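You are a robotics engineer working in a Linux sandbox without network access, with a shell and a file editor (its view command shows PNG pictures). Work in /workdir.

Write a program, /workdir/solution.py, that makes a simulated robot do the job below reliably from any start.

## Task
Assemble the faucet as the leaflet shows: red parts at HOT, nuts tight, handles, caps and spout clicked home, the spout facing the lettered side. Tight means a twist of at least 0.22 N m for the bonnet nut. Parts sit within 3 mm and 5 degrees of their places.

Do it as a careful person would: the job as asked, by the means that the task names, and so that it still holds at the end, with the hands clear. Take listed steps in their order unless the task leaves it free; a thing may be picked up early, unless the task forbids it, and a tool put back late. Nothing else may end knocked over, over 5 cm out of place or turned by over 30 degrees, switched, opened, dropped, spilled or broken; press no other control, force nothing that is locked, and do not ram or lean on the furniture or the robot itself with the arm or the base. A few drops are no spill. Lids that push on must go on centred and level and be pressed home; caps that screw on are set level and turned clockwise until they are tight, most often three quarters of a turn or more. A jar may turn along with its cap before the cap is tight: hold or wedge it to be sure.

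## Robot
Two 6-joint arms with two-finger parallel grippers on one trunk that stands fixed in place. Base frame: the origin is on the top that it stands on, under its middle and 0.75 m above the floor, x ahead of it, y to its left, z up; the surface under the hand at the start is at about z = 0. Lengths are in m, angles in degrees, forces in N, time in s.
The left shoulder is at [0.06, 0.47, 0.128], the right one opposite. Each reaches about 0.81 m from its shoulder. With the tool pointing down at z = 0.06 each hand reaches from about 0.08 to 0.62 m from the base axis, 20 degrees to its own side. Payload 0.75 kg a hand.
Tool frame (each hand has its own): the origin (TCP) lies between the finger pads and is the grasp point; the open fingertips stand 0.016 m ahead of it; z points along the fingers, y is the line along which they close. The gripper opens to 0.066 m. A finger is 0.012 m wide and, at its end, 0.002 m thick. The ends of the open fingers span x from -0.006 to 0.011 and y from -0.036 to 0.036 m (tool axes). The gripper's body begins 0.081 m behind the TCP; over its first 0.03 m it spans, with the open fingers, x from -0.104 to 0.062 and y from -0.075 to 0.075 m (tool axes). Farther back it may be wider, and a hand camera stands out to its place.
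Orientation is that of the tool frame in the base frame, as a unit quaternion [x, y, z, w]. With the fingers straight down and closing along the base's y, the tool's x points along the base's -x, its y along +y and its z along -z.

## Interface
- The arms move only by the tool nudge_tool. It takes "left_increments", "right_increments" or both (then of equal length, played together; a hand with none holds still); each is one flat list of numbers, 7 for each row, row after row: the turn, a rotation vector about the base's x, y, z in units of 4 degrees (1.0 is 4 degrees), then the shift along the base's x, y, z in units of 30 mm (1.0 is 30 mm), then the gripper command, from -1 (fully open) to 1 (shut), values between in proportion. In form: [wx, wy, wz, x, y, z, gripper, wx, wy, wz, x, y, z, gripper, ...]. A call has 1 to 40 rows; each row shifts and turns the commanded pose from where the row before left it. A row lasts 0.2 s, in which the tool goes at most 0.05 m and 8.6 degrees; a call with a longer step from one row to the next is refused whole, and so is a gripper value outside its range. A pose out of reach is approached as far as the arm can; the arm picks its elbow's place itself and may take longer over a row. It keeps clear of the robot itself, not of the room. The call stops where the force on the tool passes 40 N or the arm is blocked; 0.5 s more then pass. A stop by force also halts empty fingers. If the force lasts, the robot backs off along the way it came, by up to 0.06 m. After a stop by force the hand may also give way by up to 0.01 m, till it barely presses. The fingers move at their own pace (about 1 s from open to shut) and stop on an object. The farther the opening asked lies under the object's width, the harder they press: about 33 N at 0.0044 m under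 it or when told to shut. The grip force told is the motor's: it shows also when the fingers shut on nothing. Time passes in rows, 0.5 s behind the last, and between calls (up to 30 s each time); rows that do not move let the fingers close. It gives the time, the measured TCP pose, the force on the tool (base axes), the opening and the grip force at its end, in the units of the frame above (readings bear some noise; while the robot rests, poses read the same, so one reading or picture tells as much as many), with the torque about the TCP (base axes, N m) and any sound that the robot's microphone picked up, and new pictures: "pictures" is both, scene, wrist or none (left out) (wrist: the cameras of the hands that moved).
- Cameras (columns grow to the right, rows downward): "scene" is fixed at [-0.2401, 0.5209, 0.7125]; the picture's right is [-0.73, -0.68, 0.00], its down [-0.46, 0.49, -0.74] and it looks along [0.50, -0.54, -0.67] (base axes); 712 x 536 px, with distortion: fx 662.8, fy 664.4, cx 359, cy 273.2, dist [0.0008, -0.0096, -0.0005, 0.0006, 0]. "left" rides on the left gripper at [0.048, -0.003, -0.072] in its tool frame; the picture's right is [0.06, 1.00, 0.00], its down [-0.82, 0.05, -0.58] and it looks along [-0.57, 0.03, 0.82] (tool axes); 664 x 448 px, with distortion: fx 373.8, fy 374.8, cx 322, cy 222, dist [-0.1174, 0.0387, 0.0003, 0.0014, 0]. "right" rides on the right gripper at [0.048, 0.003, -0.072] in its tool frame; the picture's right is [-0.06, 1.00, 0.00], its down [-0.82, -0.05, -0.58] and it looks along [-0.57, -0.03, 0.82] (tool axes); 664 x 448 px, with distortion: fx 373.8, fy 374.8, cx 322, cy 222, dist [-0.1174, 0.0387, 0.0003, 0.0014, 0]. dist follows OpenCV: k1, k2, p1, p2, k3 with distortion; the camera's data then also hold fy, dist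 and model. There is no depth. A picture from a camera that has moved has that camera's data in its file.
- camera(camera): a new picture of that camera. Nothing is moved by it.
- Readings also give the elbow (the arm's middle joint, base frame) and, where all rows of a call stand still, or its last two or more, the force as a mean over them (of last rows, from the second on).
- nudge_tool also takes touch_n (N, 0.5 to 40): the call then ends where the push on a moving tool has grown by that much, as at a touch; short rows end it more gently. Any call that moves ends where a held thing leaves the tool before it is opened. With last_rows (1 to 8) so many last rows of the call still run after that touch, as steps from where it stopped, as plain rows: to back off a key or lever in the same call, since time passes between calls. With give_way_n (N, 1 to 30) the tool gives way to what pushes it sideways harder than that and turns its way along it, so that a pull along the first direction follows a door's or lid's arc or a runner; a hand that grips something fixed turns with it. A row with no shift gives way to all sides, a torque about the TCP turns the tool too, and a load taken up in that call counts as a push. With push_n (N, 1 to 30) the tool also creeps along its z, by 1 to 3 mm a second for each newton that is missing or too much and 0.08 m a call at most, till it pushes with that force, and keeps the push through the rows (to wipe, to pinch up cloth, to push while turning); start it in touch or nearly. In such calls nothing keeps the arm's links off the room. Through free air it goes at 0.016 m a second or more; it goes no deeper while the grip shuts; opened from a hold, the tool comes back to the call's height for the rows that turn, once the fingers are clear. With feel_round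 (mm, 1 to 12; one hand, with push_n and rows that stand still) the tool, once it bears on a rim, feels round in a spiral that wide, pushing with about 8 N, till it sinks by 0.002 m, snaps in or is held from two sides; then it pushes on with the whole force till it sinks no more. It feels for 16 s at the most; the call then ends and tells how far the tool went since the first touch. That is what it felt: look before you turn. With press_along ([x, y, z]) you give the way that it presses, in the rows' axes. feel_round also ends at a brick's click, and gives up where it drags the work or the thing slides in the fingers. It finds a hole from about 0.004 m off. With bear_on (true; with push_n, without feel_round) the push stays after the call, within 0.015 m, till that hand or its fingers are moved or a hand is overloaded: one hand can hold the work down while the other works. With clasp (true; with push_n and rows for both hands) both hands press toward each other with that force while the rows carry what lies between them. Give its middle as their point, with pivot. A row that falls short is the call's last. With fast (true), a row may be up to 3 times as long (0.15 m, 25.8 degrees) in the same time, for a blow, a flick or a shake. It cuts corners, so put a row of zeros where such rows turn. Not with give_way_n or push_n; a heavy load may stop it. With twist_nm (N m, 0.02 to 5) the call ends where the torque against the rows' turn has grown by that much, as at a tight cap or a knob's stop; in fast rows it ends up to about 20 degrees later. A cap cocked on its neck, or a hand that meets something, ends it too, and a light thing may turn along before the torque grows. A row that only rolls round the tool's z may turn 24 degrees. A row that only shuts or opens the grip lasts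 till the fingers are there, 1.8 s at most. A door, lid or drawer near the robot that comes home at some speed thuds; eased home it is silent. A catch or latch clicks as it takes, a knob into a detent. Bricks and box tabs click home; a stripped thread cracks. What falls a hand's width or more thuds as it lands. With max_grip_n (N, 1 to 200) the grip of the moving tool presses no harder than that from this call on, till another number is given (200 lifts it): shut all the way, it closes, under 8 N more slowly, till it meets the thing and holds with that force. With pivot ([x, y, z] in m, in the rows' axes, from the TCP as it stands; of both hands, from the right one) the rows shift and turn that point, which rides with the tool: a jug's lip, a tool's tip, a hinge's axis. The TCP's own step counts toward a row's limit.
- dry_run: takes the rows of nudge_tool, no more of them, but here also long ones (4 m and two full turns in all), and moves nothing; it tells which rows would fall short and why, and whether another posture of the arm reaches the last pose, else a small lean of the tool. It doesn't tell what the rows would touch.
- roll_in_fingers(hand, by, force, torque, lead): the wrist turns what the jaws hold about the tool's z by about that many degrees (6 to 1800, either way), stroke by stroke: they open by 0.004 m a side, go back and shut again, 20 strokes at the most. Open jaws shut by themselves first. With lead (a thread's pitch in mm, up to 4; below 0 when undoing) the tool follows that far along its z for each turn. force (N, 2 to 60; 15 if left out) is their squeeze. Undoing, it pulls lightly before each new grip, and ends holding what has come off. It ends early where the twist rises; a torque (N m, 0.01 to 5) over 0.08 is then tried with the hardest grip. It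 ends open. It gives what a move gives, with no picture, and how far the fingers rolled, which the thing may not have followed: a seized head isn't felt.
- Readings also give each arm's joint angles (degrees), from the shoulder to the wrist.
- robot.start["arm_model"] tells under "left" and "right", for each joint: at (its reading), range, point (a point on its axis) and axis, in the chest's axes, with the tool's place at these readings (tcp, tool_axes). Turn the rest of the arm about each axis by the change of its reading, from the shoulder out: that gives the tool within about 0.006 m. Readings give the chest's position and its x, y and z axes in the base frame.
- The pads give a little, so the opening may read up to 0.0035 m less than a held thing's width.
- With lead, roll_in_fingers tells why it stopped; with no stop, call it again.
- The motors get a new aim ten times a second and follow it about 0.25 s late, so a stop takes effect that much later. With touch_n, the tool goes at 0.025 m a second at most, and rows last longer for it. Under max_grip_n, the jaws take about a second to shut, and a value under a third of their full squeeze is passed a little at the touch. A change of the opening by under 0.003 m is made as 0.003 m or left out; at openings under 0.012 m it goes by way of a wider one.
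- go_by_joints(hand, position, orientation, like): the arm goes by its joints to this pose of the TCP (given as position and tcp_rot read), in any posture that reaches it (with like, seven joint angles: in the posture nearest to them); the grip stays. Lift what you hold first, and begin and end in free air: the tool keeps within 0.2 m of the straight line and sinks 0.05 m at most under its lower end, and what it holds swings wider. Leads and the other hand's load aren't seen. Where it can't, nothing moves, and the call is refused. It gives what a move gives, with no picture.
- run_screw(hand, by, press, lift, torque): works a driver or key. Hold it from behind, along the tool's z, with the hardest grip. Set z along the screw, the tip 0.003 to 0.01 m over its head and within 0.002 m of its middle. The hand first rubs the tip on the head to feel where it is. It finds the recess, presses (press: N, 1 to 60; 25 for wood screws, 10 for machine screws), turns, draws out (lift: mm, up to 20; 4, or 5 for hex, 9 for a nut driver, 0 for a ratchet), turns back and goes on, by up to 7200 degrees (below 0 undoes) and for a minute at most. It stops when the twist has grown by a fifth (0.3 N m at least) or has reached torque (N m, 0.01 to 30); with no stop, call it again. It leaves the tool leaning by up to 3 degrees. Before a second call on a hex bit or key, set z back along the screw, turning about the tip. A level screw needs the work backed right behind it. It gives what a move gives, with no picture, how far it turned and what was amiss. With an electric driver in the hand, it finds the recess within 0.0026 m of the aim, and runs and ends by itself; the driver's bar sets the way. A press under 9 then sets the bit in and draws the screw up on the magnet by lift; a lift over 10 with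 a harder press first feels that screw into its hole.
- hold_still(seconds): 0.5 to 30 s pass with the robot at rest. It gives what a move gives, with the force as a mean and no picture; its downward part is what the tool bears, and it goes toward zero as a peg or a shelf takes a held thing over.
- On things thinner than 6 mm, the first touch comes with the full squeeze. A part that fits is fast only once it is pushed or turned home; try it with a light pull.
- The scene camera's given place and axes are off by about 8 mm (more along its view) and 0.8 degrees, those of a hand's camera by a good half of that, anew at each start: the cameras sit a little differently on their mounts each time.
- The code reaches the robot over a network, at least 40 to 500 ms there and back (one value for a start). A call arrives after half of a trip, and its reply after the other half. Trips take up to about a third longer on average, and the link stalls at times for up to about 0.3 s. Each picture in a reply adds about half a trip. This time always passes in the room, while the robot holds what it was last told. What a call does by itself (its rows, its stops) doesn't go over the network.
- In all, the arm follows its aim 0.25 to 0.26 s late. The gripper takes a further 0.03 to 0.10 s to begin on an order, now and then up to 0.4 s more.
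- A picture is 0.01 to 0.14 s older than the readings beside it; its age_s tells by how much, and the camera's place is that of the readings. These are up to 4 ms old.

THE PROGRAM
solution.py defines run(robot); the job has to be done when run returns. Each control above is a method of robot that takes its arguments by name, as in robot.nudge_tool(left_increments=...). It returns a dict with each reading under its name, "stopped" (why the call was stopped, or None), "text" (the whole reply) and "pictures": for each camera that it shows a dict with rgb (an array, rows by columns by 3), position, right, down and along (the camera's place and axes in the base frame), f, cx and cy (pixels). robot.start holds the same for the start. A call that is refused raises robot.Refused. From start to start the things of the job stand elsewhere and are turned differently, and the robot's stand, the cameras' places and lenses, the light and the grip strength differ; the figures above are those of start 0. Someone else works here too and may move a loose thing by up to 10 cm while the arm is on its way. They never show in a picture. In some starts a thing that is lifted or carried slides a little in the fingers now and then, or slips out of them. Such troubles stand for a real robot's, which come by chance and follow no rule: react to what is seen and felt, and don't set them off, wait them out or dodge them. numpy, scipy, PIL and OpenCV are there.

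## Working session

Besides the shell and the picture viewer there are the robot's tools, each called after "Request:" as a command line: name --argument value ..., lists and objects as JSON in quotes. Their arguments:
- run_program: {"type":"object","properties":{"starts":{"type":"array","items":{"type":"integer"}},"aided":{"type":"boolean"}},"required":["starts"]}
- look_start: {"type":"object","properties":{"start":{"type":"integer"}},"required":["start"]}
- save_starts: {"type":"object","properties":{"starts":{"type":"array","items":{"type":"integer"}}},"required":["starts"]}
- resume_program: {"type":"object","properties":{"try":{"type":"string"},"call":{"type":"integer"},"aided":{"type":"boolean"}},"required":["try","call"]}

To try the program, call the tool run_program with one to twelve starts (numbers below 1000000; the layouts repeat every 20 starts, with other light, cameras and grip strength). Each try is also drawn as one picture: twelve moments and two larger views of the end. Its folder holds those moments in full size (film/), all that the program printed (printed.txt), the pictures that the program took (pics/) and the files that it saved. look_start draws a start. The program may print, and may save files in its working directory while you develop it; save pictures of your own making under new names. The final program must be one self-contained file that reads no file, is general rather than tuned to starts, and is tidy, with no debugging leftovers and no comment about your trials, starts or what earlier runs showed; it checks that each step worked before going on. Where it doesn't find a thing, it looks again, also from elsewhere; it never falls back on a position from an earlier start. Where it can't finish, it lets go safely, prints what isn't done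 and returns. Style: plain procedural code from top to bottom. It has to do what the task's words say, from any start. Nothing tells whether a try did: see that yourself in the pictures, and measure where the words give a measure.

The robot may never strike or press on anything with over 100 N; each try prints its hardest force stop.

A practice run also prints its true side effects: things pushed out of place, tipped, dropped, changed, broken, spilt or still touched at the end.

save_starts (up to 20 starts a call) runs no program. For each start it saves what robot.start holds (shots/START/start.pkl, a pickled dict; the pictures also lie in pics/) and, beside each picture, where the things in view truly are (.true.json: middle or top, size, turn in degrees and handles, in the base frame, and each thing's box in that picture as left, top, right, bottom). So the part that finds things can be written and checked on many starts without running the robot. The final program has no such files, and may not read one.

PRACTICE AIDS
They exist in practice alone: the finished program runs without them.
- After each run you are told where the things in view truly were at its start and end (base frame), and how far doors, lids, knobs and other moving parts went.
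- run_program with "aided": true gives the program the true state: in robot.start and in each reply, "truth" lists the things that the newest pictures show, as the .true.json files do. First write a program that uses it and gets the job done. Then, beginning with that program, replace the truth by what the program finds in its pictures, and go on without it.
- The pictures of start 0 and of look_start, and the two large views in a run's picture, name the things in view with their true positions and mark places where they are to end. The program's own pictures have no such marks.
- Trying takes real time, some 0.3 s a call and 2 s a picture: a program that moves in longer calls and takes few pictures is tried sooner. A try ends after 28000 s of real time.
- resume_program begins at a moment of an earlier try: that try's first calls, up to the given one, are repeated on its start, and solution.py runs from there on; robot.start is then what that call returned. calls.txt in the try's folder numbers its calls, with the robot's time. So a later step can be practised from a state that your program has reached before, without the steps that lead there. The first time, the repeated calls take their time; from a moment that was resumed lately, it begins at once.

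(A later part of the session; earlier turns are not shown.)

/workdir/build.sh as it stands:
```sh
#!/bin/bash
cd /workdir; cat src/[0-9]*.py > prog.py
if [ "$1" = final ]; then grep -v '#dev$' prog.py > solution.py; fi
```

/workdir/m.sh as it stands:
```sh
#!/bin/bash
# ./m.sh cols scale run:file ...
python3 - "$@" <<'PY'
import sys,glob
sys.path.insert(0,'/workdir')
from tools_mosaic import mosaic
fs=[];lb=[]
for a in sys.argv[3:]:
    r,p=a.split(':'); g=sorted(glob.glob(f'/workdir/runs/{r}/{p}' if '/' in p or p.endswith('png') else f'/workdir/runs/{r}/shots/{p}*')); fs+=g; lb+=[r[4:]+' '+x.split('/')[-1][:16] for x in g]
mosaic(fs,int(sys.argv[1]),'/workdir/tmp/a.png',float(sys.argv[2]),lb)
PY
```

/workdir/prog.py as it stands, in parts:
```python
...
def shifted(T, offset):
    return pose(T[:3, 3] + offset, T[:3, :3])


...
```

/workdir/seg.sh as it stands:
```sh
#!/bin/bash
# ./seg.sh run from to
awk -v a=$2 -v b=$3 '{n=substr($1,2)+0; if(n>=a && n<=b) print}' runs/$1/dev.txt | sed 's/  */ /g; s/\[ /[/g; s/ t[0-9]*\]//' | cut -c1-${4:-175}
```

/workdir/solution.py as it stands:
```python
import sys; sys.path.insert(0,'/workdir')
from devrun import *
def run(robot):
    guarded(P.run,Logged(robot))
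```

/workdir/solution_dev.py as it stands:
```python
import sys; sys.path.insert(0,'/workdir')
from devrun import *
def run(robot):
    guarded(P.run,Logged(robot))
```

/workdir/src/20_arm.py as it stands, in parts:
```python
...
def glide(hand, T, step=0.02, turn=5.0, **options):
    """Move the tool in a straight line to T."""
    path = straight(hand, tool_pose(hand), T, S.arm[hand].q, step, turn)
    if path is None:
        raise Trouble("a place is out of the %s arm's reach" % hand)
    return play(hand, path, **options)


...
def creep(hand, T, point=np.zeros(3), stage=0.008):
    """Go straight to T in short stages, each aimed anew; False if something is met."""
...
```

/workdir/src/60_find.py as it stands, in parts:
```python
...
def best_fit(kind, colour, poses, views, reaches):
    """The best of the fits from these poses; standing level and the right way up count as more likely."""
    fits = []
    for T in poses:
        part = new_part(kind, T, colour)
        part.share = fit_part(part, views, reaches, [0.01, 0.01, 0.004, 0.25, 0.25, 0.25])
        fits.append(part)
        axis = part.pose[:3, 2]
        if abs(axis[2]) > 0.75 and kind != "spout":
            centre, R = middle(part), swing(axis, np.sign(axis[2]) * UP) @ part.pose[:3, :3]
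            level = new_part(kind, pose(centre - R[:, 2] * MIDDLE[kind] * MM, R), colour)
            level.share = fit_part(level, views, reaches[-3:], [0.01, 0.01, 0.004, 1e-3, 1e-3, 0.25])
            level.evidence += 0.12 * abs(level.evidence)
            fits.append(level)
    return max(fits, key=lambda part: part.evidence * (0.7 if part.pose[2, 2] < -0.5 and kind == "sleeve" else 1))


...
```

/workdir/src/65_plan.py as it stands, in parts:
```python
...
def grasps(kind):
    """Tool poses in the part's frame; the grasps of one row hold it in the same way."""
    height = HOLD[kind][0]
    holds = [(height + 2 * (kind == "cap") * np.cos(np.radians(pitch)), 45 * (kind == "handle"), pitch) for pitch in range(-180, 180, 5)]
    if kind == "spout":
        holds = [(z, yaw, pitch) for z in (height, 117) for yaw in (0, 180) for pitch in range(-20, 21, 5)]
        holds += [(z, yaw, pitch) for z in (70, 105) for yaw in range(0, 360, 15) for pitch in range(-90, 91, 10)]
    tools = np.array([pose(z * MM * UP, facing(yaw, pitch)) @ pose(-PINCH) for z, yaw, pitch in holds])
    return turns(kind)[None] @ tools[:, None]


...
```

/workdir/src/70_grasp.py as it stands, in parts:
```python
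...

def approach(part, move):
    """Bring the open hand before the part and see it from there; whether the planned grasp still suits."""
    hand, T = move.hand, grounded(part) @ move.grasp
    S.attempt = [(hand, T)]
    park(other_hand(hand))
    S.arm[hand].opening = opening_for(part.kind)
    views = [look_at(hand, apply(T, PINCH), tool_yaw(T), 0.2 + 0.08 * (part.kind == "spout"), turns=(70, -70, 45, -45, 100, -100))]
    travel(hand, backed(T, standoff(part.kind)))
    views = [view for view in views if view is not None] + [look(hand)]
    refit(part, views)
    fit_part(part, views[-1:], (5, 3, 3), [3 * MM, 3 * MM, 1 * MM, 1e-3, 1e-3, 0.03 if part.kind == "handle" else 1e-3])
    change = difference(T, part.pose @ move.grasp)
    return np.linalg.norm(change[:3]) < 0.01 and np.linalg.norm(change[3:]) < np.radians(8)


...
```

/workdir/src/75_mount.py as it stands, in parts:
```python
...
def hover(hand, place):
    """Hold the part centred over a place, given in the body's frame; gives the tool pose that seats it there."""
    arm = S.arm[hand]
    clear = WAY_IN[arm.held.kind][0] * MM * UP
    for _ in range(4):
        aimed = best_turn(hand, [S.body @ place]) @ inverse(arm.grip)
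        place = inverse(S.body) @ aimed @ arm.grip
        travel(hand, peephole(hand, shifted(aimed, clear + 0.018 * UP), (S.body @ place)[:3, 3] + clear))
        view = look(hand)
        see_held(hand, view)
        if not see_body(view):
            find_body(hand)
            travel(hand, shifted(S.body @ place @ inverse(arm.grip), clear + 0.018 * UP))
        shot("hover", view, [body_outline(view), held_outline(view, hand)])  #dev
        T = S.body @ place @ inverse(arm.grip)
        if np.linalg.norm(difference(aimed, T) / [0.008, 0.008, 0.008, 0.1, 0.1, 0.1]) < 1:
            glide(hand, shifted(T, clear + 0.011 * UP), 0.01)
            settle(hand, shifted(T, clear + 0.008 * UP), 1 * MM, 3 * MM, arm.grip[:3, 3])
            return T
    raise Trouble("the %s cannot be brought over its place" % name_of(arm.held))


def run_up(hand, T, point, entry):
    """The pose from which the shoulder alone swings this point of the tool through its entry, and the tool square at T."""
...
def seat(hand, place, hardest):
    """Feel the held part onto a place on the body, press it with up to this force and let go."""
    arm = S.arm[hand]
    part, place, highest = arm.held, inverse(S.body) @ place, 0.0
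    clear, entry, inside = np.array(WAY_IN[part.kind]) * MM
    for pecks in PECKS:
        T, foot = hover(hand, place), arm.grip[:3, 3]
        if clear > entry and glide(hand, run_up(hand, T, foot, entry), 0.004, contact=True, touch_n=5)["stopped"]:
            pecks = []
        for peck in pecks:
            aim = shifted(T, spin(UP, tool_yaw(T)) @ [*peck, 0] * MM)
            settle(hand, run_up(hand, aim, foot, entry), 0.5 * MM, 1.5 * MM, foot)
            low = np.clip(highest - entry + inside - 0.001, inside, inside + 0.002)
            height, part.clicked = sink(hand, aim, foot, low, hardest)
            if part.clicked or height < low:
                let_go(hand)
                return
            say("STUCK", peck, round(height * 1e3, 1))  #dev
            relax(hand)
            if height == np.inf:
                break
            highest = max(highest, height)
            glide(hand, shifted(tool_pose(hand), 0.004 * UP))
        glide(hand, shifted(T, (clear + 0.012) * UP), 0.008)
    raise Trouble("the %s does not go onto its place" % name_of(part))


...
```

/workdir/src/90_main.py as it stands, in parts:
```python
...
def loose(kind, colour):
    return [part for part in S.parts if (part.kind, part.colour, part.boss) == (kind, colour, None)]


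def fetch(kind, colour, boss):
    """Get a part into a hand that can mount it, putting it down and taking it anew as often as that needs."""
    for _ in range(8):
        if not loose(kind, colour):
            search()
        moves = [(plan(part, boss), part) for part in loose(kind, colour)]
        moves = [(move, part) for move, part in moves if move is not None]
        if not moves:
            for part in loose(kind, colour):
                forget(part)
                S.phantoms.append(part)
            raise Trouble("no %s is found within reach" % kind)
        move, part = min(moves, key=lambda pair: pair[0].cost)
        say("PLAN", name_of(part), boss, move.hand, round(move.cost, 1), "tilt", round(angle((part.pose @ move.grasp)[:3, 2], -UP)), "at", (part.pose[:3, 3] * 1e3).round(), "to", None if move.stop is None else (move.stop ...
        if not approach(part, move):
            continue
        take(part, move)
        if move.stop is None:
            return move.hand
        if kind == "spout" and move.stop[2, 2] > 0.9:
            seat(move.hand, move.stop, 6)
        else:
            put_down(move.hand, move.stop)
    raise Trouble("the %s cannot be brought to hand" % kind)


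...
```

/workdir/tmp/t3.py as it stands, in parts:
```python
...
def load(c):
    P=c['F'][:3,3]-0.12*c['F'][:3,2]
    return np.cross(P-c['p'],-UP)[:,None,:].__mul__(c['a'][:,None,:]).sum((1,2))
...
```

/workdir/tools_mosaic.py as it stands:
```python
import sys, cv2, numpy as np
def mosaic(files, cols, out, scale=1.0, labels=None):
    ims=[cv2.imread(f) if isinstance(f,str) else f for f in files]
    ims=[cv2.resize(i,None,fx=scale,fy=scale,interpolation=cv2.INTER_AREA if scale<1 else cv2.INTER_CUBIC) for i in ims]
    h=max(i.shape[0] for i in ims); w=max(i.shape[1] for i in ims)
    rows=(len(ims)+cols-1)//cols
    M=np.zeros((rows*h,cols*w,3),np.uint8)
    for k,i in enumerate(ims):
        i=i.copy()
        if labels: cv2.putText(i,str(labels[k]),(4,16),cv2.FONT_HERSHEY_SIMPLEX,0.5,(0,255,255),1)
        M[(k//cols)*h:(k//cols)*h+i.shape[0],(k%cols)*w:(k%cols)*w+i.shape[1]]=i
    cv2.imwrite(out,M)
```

```bash
cd /workdir; python3 - <<'EOF'
import re
p='src/75_mount.py'; s=open(p).read()
s=s.replace("glide(hand, shifted(T, clear + 0.011 * UP), 0.01)\n","glide(hand, shifted(T, clear + 0.018 * UP), 0.01)\n")
s=s.replace("""        if clear > entry and glide(hand, run_up(hand, T, foot, entry), 0.004, contact=True, touch_n=5)["stopped"]:
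""","""        if clear > entry and not creep(hand, run_up(hand, T, foot, entry), foot):
            say("CREEP MET", err(hand, T), ft(hand))  #dev
""")
open(p,'w').write(s)
p='src/65_plan.py'; s=open(p).read()
s=s.replace("holds = [(z, yaw, pitch) for z in (height, 117) for yaw in (0, 180) for pitch in range(-20, 21, 5)]","holds = [(z, 0, pitch) for z in (height, 117) for pitch in range(-20, 21, 5)]")
open(p,'w').write(s)
EOF
cat > tmp/t.py <<'EOF'
import pickle,glob,json,numpy as np
seen=set()
for f in sorted(glob.glob('/workdir/shots/*/pics/*.true.json')):
    st=f.split('/')[3]
    d=json.load(open(f))
    T=d if isinstance(d,list) else d.get('things',d)
    for t in T:
        if isinstance(t,dict) and t.get('tilt',0)>3 and (st,t['name'],round(t['tilt'])) not in seen:
            seen.add((st,t['name'],round(t['tilt']))); print(st,t['name'],t['tilt'],np.round(t['centre'],3),end=' | ')
EOF
python3 - < tmp/t.py; cat src/40_body.py | sed -n 1,60p
```

```text
0 bell cover 18 [0.158 0.317 0.024] | 1 cold valve 90 [0.422 0.052 0.01 ] | 10 cold valve 90 [0.52  0.193 0.01 ] | 11 hot valve 35 [0.338 0.035 0.028] | 11 spout sleeve 14 [ 0.205 -0.528  0.017] | 13 spout sleeve 16 [ 0.213 -0.325  0.017] | 14 cold valve 38 [0.296 0.085 0.029] | 15 cold valve 33 [0.261 0.033 0.029] | 15 bell cover 15 [0.436 0.223 0.023] | 16 bell cover 12 [0.421 0.046 0.022] | 16 spout sleeve 15 [ 0.149 -0.322  0.017] | 17 hot valve 90 [0.528 0.167 0.01 ] | 18 cold index cap 34 [ 0.205 -0.285  0.011] | 19 bell cover 14 [0.487 0.287 0.023] | 19 hot index cap 180 [ 0.185 -0.264  0.007] | 2 spout sleeve 16 [ 0.221 -0.33   0.017] | 3 hot valve 90 [0.503 0.258 0.01 ] | 3 cold index cap 180 [ 0.196 -0.246  0.007] | 4 spout sleeve 17 [ 0.219 -0.385  0.018] | 4 cold index cap 30 [ 0.213 -0.326  0.011] | 5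 bell cover 15 [0.416 0.291 0.023] | 6 hot index cap 180 [ 0.196 -0.225  0.007] | 7 spout sleeve 19 [ 0.205 -0.375  0.018] | 8 spout sleeve 16 [ 0.23  -0.483  0.017] | 8 cold index cap 37 [ 0.232 -0.302  0.012] | 9 bell cover 16 [0.206 0.276 0.024] | 9 cold index cap 180 [ 0.19  -0.251  0.007] | # ---------------------------------------------------------------- the faucet body and the calibration

BLOCK = np.array([55.0, 140.0, 41.8]) * MM  # half width, half length, height
PLATE = 56.5 * MM
BOSS = {"hot": np.array([0, 101.7, 75.7]) * MM, "middle": np.array([0, 0, 80.0]) * MM,
        "cold": np.array([0, -101.7, 75.7]) * MM}  # the middle of each mouth, in the body's frame
LABEL = np.array([[-51.0, 71.6], [-31.8, 71.6], [-31.8, 131.8], [-51.0, 131.8]]) * MM
ARM_DOUBT = np.r_[np.radians([1.5, 0.8, 0.8, 4.0, 2.0, 2.0]), [4 * MM] * 3, np.radians([0.45] * 3)]


def turned_to(eye, edge, side):
    """The points of an edge whose outer side is turned to the eye (1) or away from it (-1)."""
    return edge[side * (unit(eye - edge[:, :3]) * edge[:, 6:9]).sum(1) > 0.03]


def landmarks(eye):
    """Edges of the labels, the open bosses and the parts fixed on the others, and the eye, in the body's frame."""
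    edges = []
    for side, colour in ((1, (0, -0.8, 0.6)), (-1, (0, 0, 1))):
        corners = np.c_[LABEL * [1, side], [BLOCK[2]] * 4]
        for a, b in zip(corners, np.roll(corners, -1, 0)):
            count = int(np.linalg.norm(b - a) / (3.5 * MM))
            edges.append(line_edge(a, b, count, unit(a + b - 2 * corners.mean(0)), colour))
    for name, mouth in BOSS.items():
        outer, bore, lip, depth = np.array((13.93, 9.3, 10.43, 1.4) if name == "middle" else (14.35, 10.39, 11.35, 1.2)) * MM
        stack = sorted((part for part in S.parts if part.boss == name and part.kind != "sleeve"), key=lambda part: SEAT[part.kind])
        if not stack:
            edges += [turned_to(eye, ring_edge(mouth, outer, 32, (0, 0, -1)), -1),
                      turned_to(eye, ring_edge(mouth - depth * UP, bore, 32, (0.7, 0, 0.7)), -1),
                      turned_to(eye, ring_edge(mouth, lip, 32, (0.7, 0, 0.7)), 1)]
        covers = [SEAT[part.kind] + STACKS[part.kind][-1][2] for part in stack if part.kind in ("nut", "bell")]
        for part in [part for part in stack if part.kind in ("valve", "handle", "cap", "spout")][-1:]:
            if part.done and part.kind != "spout":
                T = inverse(S.body) @ seat_pose(part.kind, name)
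                own = carried(T, part_edges(part.kind, part.colour, apply(inverse(T), eye)))
                edges.append(own[(own[:, 2] > max([76.5, *covers]) * MM) & (np.linalg.norm(own[:, :2] - mouth[:2], axis=1) < 0.011)])
    return np.concatenate(edges)


def body_edges(eye):
    """Edges of the body that show from this point, both in the body's frame."""
    edges = []
    for side in (1, -1):
        x, y, z = (BLOCK - 0.5 * MM) * [side, side, 1]
        edges += [line_edge((x, -0.13, z), (x, 0.13, z), 40, (side, 0, 0), (0.8, -0.6, 0)),
                  line_edge((-0.048, y, z), (0.048, y, z), 16, (0, side, 0), (0.8, -0.6, 0)),
                  line_edge((side * 0.0275, -0.075, PLATE), (side * 0.0275, 0.075, PLATE), 30, (side, 0, 0), (0, 0.7, 0.7))]
    return np.r_[landmarks(eye), turned_to(eye, np.concatenate(edges), -1)]


def match_body(view, body, reach):
    """Body edges found in the view, with their points in the body's frame."""
    edges = body_edges(apply(inverse(body), view.camera[:3, 3]))
    match = match_edges(view, carried(body, edges), reach)
    match.points = apply(inverse(body), match.points)
    return match


def match_fingers(view, reach):
    """Finger edges found in the view, with their points in the tool's frame."""
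```

```bash
cd /workdir; python3 - <<'EOF'
p='src/60_find.py'; s=open(p).read()
s=s.replace("level.evidence += 0.12 * abs(level.evidence)","level.evidence += (0.35 if kind == \"cap\" and axis[2] < 0 else 0.12) * abs(level.evidence)")
open(p,'w').write(s)
p='src/70_grasp.py'; s=open(p).read()
s=s.replace("def approach(part, move):","def approach(part, move, leeway):")
s=s.replace("return np.linalg.norm(change[:3]) < 0.01 and np.linalg.norm(change[3:]) < np.radians(8)","return np.linalg.norm(change[:3]) < 0.01 * leeway and np.linalg.norm(change[3:]) < np.radians(8) * leeway")
open(p,'w').write(s)
p='src/90_main.py'; s=open(p).read()
s=s.replace("""    for _ in range(8):
        if not loose(kind, colour):""","""    leeway = 1.0
    for _ in range(12):
        if not loose(kind, colour):""")
s=s.replace("""        if not approach(part, move):
            continue
""","""        if not approach(part, move, leeway):
            leeway = min(leeway + 0.7, 3.0)
            continue
        leeway = 1.0
""")
open(p,'w').write(s)
EOF
./build.sh; python3 -c "import prog"; cp solution_dev.py solution.py
```

```text
(no output)
```

Request:
run_program --starts '[24,30,31,36]' --aided true

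```text
start 24: the program ran to its end; ended at 39 s after 37 calls; force stops 0; side effects: none; picture: runs/027_start24/film.png
truly, at the start (base frame, m): faucet body middle [0.324, -0.067, 0.04], turned -84.0 degrees; hot valve middle [0.365, 0.147, 0.035], turned 60.0 degrees; bell cover middle [0.43, 0.15, 0.026], turned -90.0 degrees; cold valve middle [0.466, 0.209, 0.035], turned -62.0 degrees; bell cover middle [0.408, 0.22, 0.026], turned -166.0 degrees; spout sleeve middle [0.219, -0.385, 0.018], turned 110.0 degrees; bonnet nut middle [0.312, 0.228, 0.016], turned 49.0 degrees; cross handle middle [0.311, -0.302, 0.021], turned -12.0 degrees; hot index cap middle [0.273, -0.382, 0.015], turned -83.0 degrees; bonnet nut middle [0.297, 0.32, 0.016], turned -74.0 degrees; cross handle middle [0.382, -0.387, 0.021], turned 79.0 degrees; cold index cap middle [0.213, -0.327, 0.011], turned -101.0 degrees; gooseneck spout middle [0.446, -0.352, 0.104], turned 7.0 degrees; faucet valve board middle [0.345, 0.22, 0.004], turned -90.0 degrees; faucet leaflet middle [0.615, -0.07, 0.133], turned -90.0 degrees; faucet trim board middle [0.36, -0.387, 0.015], turned -83.0 degrees
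truly, at the end (base frame, m): faucet body middle [0.324, -0.067, 0.04], turned -84.0 degrees; hot valve middle [0.365, 0.147, 0.035], turned 60.0 degrees; bell cover middle [0.43, 0.15, 0.026], turned -90.0 degrees; cold valve middle [0.466, 0.209, 0.035], turned -62.0 degrees; bell cover middle [0.408, 0.22, 0.026], turned -166.0 degrees; spout sleeve middle [0.219, -0.385, 0.018], turned 110.0 degrees; bonnet nut middle [0.312, 0.228, 0.016], turned 49.0 degrees; cross handle middle [0.311, -0.302, 0.021], turned -12.0 degrees; hot index cap middle [0.273, -0.382, 0.015], turned -83.0 degrees; bonnet nut middle [0.297, 0.32, 0.016], turned -74.0 degrees; cross handle middle [0.382, -0.387, 0.021], turned 79.0 degrees; cold index cap middle [0.213, -0.327, 0.011], turned -101.0 degrees; gooseneck spout middle [0.446, -0.352, 0.104], turned 7.0 degrees; faucet valve board middle [0.345, 0.22, 0.004], turned -90.0 degrees; faucet trim board middle [0.36, -0.387, 0.015], turned -83.0 degrees; faucet leaflet middle [0.615, -0.07, 0.133], turned -90.0 degrees
Stopped, because row 2 steps farther than a row can; nothing moved. Not done: valve (hot), valve (cold), nut (hot), nut (cold), sleeve (middle), bell (hot), bell (cold), handle (hot), handle (cold), cap (hot), cap (cold), spout (middle).

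start 30: the program ran to its end; ended at 46 s after 37 calls; force stops 0; side effects: none; picture: runs/027_start30/film.png
truly, at the start (base frame, m): faucet body middle [0.31, -0.07, 0.04], turned -90.0 degrees; hot valve middle [0.389, 0.213, 0.035], turned -128.0 degrees; bell cover middle [0.29, 0.121, 0.026], turned -79.0 degrees; cold valve middle [0.52, 0.193, 0.01], turned 94.0 degrees; bell cover middle [0.394, 0.301, 0.026], turned 49.0 degrees; spout sleeve middle [0.243, -0.452, 0.02], turned -140.0 degrees; bonnet nut middle [0.355, 0.109, 0.016], turned 76.0 degrees; cross handle middle [0.373, -0.283, 0.021], turned -5.0 degrees; hot index cap middle [0.269, -0.379, 0.015], turned -88.0 degrees; bonnet nut middle [0.29, 0.212, 0.016], turned 105.0 degrees; cross handle middle [0.348, -0.472, 0.021], turned 7.0 degrees; gooseneck spout middle [0.439, -0.328, 0.104], turned 2.0 degrees; faucet valve board middle [0.342, 0.208, 0.004], turned -89.0 degrees; faucet leaflet middle [0.602, -0.162, 0.133], turned -89.0 degrees; faucet trim board middle [0.35, -0.356, 0.015], turned -88.0 degrees
truly, at the end (base frame, m): faucet body middle [0.31, -0.07, 0.04], turned -90.0 degrees; bell cover middle [0.29, 0.121, 0.026], turned -79.0 degrees; cold valve middle [0.52, 0.193, 0.01], turned 94.0 degrees; bell cover middle [0.394, 0.301, 0.026], turned 49.0 degrees; spout sleeve middle [0.243, -0.452, 0.02], turned -140.0 degrees; bonnet nut middle [0.355, 0.109, 0.016], turned 76.0 degrees; cross handle middle [0.373, -0.283, 0.021], turned -5.0 degrees; bonnet nut middle [0.29, 0.212, 0.016], turned 105.0 degrees; cross handle middle [0.348, -0.472, 0.021], turned 7.0 degrees; cold index cap middle [0.222, -0.281, 0.015], turned 28.0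 degrees; gooseneck spout middle [0.439, -0.328, 0.104], turned 2.0 degrees; faucet valve board middle [0.342, 0.208, 0.004], turned -89.0 degrees; faucet trim board middle [0.35, -0.356, 0.015], turned -88.0 degrees; faucet leaflet middle [0.602, -0.162, 0.133], turned -89.0 degrees
Stopped, because row 1 steps farther than a row can; nothing moved. Not done: valve (hot), valve (cold), nut (hot), nut (cold), sleeve (middle), bell (hot), bell (cold), handle (hot), handle (cold), cap (hot), cap (cold), spout (middle).

start 31: the program ran to its end; ended at 991 s after 478 calls; force stops 0; side effects: none; picture: runs/027_start31/film.png
truly, at the start (base frame, m): faucet body middle [0.31, -0.12, 0.04], turned -90.0 degrees; hot valve middle [0.338, 0.035, 0.028], turned -156.0 degrees; bell cover middle [0.408, 0.073, 0.026], turned 83.0 degrees; cold valve middle [0.238, 0.243, 0.035], turned 144.0 degrees; bell cover middle [0.239, 0.074, 0.026], turned -145.0 degrees; spout sleeve middle [0.205, -0.528, 0.017], turned 176.0 degrees; bonnet nut middle [0.313, 0.105, 0.016], turned -8.0 degrees; cross handle middle [0.366, -0.36, 0.021], turned 89.0 degrees; hot index cap middle [0.3, -0.416, 0.015], turned 179.0 degrees; bonnet nut middle [0.342, 0.244, 0.016], turned 153.0 degrees; cross handle middle [0.358, -0.483, 0.021], turned -77.0 degrees; cold index cap middle [0.225, -0.335, 0.015], turned 135.0 degrees; gooseneck spout middle [0.435, -0.385, 0.104], turned 0.0 degrees; faucet valve board middle [0.338, 0.174, 0.004], turned -87.0 degrees; faucet leaflet middle [0.614, -0.048, 0.133], turned -91.0 degrees; faucet trim board middle [0.345, -0.41, 0.015], turned -90.0 degrees
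truly, at the end (base frame, m): faucet body middle [0.31, -0.12, 0.04], turned -90.0 degrees; hot valve middle [0.371, 0.089, 0.018], turned 6.0 degrees; bell cover middle [0.408, 0.073, 0.026], turned 83.0 degrees; cold valve middle [0.238, 0.243, 0.035], turned 144.0 degrees; bell cover middle [0.239, 0.074, 0.026], turned -145.0 degrees; spout sleeve middle [0.205, -0.528, 0.017], turned 176.0 degrees; bonnet nut middle [0.313, 0.105, 0.016], turned -8.0 degrees; cross handle middle [0.366, -0.36, 0.021], turned 89.0 degrees; hot index cap middle [0.3, -0.416, 0.015], turned 179.0 degrees; bonnet nut middle [0.342, 0.244, 0.016], turned 153.0 degrees; cross handle middle [0.358, -0.483, 0.021], turned -77.0 degrees; cold index cap middle [0.225, -0.335, 0.015], turned 135.0 degrees; gooseneck spout middle [0.435, -0.385, 0.104], turned 0.0 degrees; faucet trim board middle [0.345, -0.41, 0.015], turned -90.0 degrees; faucet valve board middle [0.338, 0.174, 0.004], turned -87.0 degrees; checked towel middle [0.641, 0.354, 0.019], its own corners [[0.602, 0.456, 0.001], [0.548, 0.361, 0.001], [0.719, 0.301, 0.01], [0.722, 0.335, 0.001]], 22% lying open
Stopped, because no valve is found within reach. Not done: valve (hot), valve (cold), nut (hot), nut (cold), sleeve (middle), bell (hot), bell (cold), handle (hot), handle (cold), cap (hot), cap (cold), spout (middle).

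start 36: the program ran to its end; ended at 1858 s after 1085 calls; force stops 0; side effects: none; picture: runs/027_start36/film.png
truly, at the start (base frame, m): faucet body middle [0.282, -0.108, 0.04], turned -93.0 degrees; hot valve middle [0.319, 0.134, 0.035], turned 106.0 degrees; bell cover middle [0.421, 0.046, 0.022], turned -81.0 degrees; cold valve middle [0.272, 0.203, 0.035], turned 97.0 degrees; bell cover middle [0.342, 0.259, 0.026], turned -132.0 degrees; spout sleeve middle [0.149, -0.322, 0.017], turned -178.0 degrees; bonnet nut middle [0.315, 0.078, 0.016], turned -128.0 degrees; cross handle middle [0.277, -0.346, 0.021], turned -133.0 degrees; hot index cap middle [0.214, -0.383, 0.015], turned 164.0 degrees; bonnet nut middle [0.248, 0.255, 0.016], turned 84.0 degrees; cross handle middle [0.249, -0.506, 0.021], turned 112.0 degrees; cold index cap middle [0.203, -0.324, 0.015], turned -136.0 degrees; gooseneck spout middle [0.387, -0.387, 0.104], turned 4.0 degrees; faucet valve board middle [0.295, 0.17, 0.004], turned -90.0 degrees; faucet leaflet middle [0.571, -0.083, 0.133], turned -89.0 degrees; faucet trim board middle [0.299, -0.418, 0.015], turned -86.0 degrees
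truly, at the end (base frame, m): faucet body middle [0.28, -0.11, 0.04], turned -93.0 degrees; hot valve middle [0.286, -0.008, 0.083], turned 73.0 degrees; bell cover middle [0.276, -0.211, 0.074], turned -2.0 degrees; bell cover middle [0.286, -0.009, 0.074], turned 152.0 degrees; spout sleeve middle [0.28, -0.11, 0.068], turned 1.0 degrees; cross handle middle [0.286, -0.008, 0.109], turned -95.0 degrees; hot index cap middle [0.286, -0.008, 0.125], turned -47.0 degrees; cross handle middle [0.275, -0.211, 0.109], turned 177.0 degrees; cold index cap middle [0.275, -0.211, 0.125], turned -121.0 degrees; gooseneck spout middle [0.234, -0.108, 0.155], turned -93.0 degrees; faucet trim board middle [0.298, -0.418, 0.015], turned -85.0 degrees; faucet valve board middle [0.295, 0.17, 0.004], turned -90.0 degrees; checked towel middle [0.591, 0.354, 0.019], its own corners [[0.552, 0.456, 0.001], [0.499, 0.361, 0.001], [0.669, 0.301, 0.01], [0.672, 0.335, 0.001]], 22% lying open; faucet leaflet middle [0.571, -0.083, 0.133], turned -89.0 degrees
```

```bash
cd /workdir; ./seg.sh 027_start31 0 140 190 | head -70
```

```text
[52 l [1. 0.3 -0.2 -2.1 1.3 0.7] [3.2 2. -2.7] [-0.4 0.2 -0.4] | r [-0.1 -0. -0. -0.2 2. 0.6] [-2.8 2.3 2.1] [-0.2 0.1 -0.2] body [303.6 -120.6] -0.14
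[52 missing []
[52 CHECKPOINT found 52
[52 PLAN red valve hot left 19.0 tilt 17 at [331. 50. 6.] to [156. -72. 0.]
[57 refit red valve 0.68 [-0.72 0.6 -0.02 1.22 -7.53 11.37] tilt 35 TRUTH d[0.4 -0.4 0. ] tilt 35
[61 at grasp [0.2 0.56 0.26 0.12 0.1 -0.07] F[0.1 0.2 0.6] M[0.07 0.04 -0.04] w33.0 g0.1
[62 shut [-0.08 0.54 0.11 0.09 0.2 0.02] F[1.3 -1. 3.8] M[0.06 0.04 0.02] w18.5 g32.9
[63 TROUBLE the fingers missed the red valve take < fetch < mount < attempt
[69 after search missing []
[69 PLAN red valve hot left 20.6 tilt 10 at [331. 49. 4.] to [156. 24. 0.]
[74 refit red valve 0.66 [-0.8 1. -0.08 0.27 10.4 -14.42] tilt 35 TRUTH d[0.7 -0.4 1.6] tilt 35
[77 at grasp [0.02 -0.3 -0.31 0.14 0.08 0.05] F[0.3 -1.7 1.2] M[0.04 0.01 -0.04] w33.5 g0.0
[78 shut [-0.36 -0.46 -1.1 0.04 0.15 0.05] F[-0.2 0.6 1.5] M[0.05 0.02 0.01] w0.0 g26.1
[79 TROUBLE the fingers missed the red valve take < fetch < mount < attempt
[85 after search missing []
[85 TROUBLE no valve is found within reach fetch < mount < attempt
[89 after search missing []
[89 TROUBLE no valve is found within reach fetch < mount < attempt
```

```bash
cd /workdir; grep -E "TROUBLE|RESULT|STUCK|LOOSE|END|Traceback|Error|missing|>>|CREEP|PLAN" runs/027_start36/dev.txt | grep -v "changed by as much\|rose to the torque\|None snap" | sed 's/  */ /g; s/\[ /[/g' | cut -c1-170
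```

```text
[55 t119] missing []
[55 t119] PLAN red valve hot left 6.0 tilt 20 at [323. 134. 6.] to None
[104 t210] RESULT red valve hot False 1.0 1.9 0.0
[104 t210] PLAN blue valve cold left 10.8 tilt 15 at [276. 203. 7.] to [192. -24. 0.]
[128 t245] PLAN blue valve cold right 2.8 tilt 5 at [192. -24. 0.] to None
[191 t326] RESULT blue valve cold False 0.5 2.3 -0.0
[191 t326] PLAN nut hot left 3.3 tilt 20 at [318. 78. 6.] to None
[265 t599] >> roll_in_fingers the grip shut on nothing None
[311 t764] RESULT nut hot False -1.0 0.7 0.0
[311 t764] PLAN nut cold left 9.8 tilt 5 at [251. 256. 4.] to [180. 0. 0.]
[332 t801] PLAN nut cold right 1.5 tilt 5 at [180. 0. 0.] to None
[361 t851] STUCK (0, 0) 6.5
[371 t860] STUCK (1.5, 0) 10.0
[384 t872] STUCK (-1.5, 0) 5.5
[480 t1104] RESULT nut cold False -0.4 0.7 0.0
[480 t1104] PLAN sleeve middle right 2.5 tilt 8 at [155. -327. 6.] to None
[486 t1114] TROUBLE the right arm was stopped play < glide < take < fetch < mount < attempt
[488 t1116] PLAN sleeve middle right 3.3 tilt 12 at [156. -322. 4.] to None
[498 t1133] held 0.48 LOOSE [-8.85 -0.1 6.18 -0.06 -32.65 -0.18] [6, 14, 4, 7] F[0.9 0.2 -3.3] M[0.08 -0.07 0.02] w40.9 g33.4 TRUTH d[-3.1 -0.4 9.4] tilt 13 vs 45
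[520 t1157] STUCK (0, 0) 22.1
[532 t1167] STUCK (1.5, 0) 20.4
[546 t1180] STUCK (-1.5, 0) 21.8
[558 t1190] STUCK (0, 1.5) 20.2
[579 t1208] STUCK (0, -1.5) 19.4
[584 t1213] held 0.37 LOOSE [-3.94 0.11 4.91 0.03 -9.2 0.26] [-3, 2, -1, -2] F[0.5 -0.9 -1.7] M[0.05 -0.08 -0.04] w40.9 g32.4 TRUTH d[6.7 -4.3 16.4] tilt 27 vs 9
[584 t1213] TROUBLE the right arm cannot place the sleeve as it holds it best_turn < hover < seat < mount < attempt
[596 t1244] after search missing []
[596 t1244] PLAN sleeve middle right 2.3 tilt 7 at [141. -99. 3.] to None
[654 t1312] RESULT sleeve middle False -0.5 0.5 0.0
[654 t1312] PLAN bell hot left 3.9 tilt 20 at [346. 259. 5.] to None
[691 t1362] STUCK (0, 0) 4.6
[717 t1390] RESULT bell hot False 1.2 1.3 0.0
[717 t1390] PLAN bell cold right 8.0 tilt 28 at [423. 48. 3.] to None
[720 t1400] TROUBLE row 11 steps farther than a row can; nothing moved _answer < call < call < send < play < travel
[720 t1400] PLAN bell cold right 10.2 tilt 31 at [423. 48. 3.] to None
[722 t1405] TROUBLE row 13 steps farther than a row can; nothing moved _answer < call < call < send < play < travel
[722 t1405] PLAN bell cold right 10.3 tilt 22 at [423. 48. 3.] to None
[759 t1450] STUCK (0, 0) 5.2
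[793 t1486] RESULT bell cold False 1.2 1.2 0.0
[793 t1486] PLAN handle hot right 3.1 tilt 19 at [281. -346. 6.] to None
[838 t1543] RESULT handle hot True 0.2 0.7 -1.7
[838 t1543] PLAN handle cold right 0.0 tilt 0 at [254. -508. 7.] to None
[848 t1567] held 0.56 LOOSE [2.11 0.11 3.04 0.52 6.3 -0.49] [-2, 22, 26, 23] F[1.3 -0.2 -3. ] M[-0.01 -0.11 -0.05] w19.3 g32.9 TRUTH d[0.2 2.9 0.2] tilt 0 vs 7
[897 t1621] RESULT handle cold True 0.0 1.0 -0.5
[897 t1621] PLAN red cap hot right 6.3 tilt 20 at [218. -385. 7.] to None
[937 t1678] RESULT red cap hot True -1.1 0.5 0.0
[937 t1678] PLAN blue cap cold right 1.0 tilt 0 at [206. -325. 8.] to None
[967 t1716] STUCK (0, 0) 3.5
[982 t1729] STUCK (1.5, 0) 4.7
[999 t1744] STUCK (-1.5, 0) 3.0
[1021 t1769] RESULT blue cap cold True -0.1 0.6 0.0
[1021 t1769] PLAN spout middle right 8.2 tilt 8 at [387. -337. 10.] to None
[1082 t1849] RESULT spout middle True -1.5 0.4 0.4
[1083 t1858] END 0
```

```bash
cd /workdir; ls runs/027_start31/shots | head -30; ./m.sh 2 1 027_start31:0057 027_start31:0074; ./seg.sh 027_start31 85 480 150 | cut -c1-120 | awk 'NR<12 || NR>36'
```

```text
0057_000_refit.jpg
0057_001_refit.jpg
0074_002_refit.jpg
0074_003_refit.jpg
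[85 after search missing []
[85 TROUBLE no valve is found within reach fetch < mount < attempt
[89 after search missing []
[89 TROUBLE no valve is found within reach fetch < mount < attempt
[147 after search missing [('valve', 'red')]
[147 TROUBLE no valve is found within reach fetch < mount < attempt
[202 after search missing [('valve', 'red')]
[202 TROUBLE no valve is found within reach fetch < mount < attempt
[257 after search missing [('valve', 'red')]
[257 TROUBLE no valve is found within reach fetch < mount < attempt
[312 after search missing [('valve', 'red')]
```

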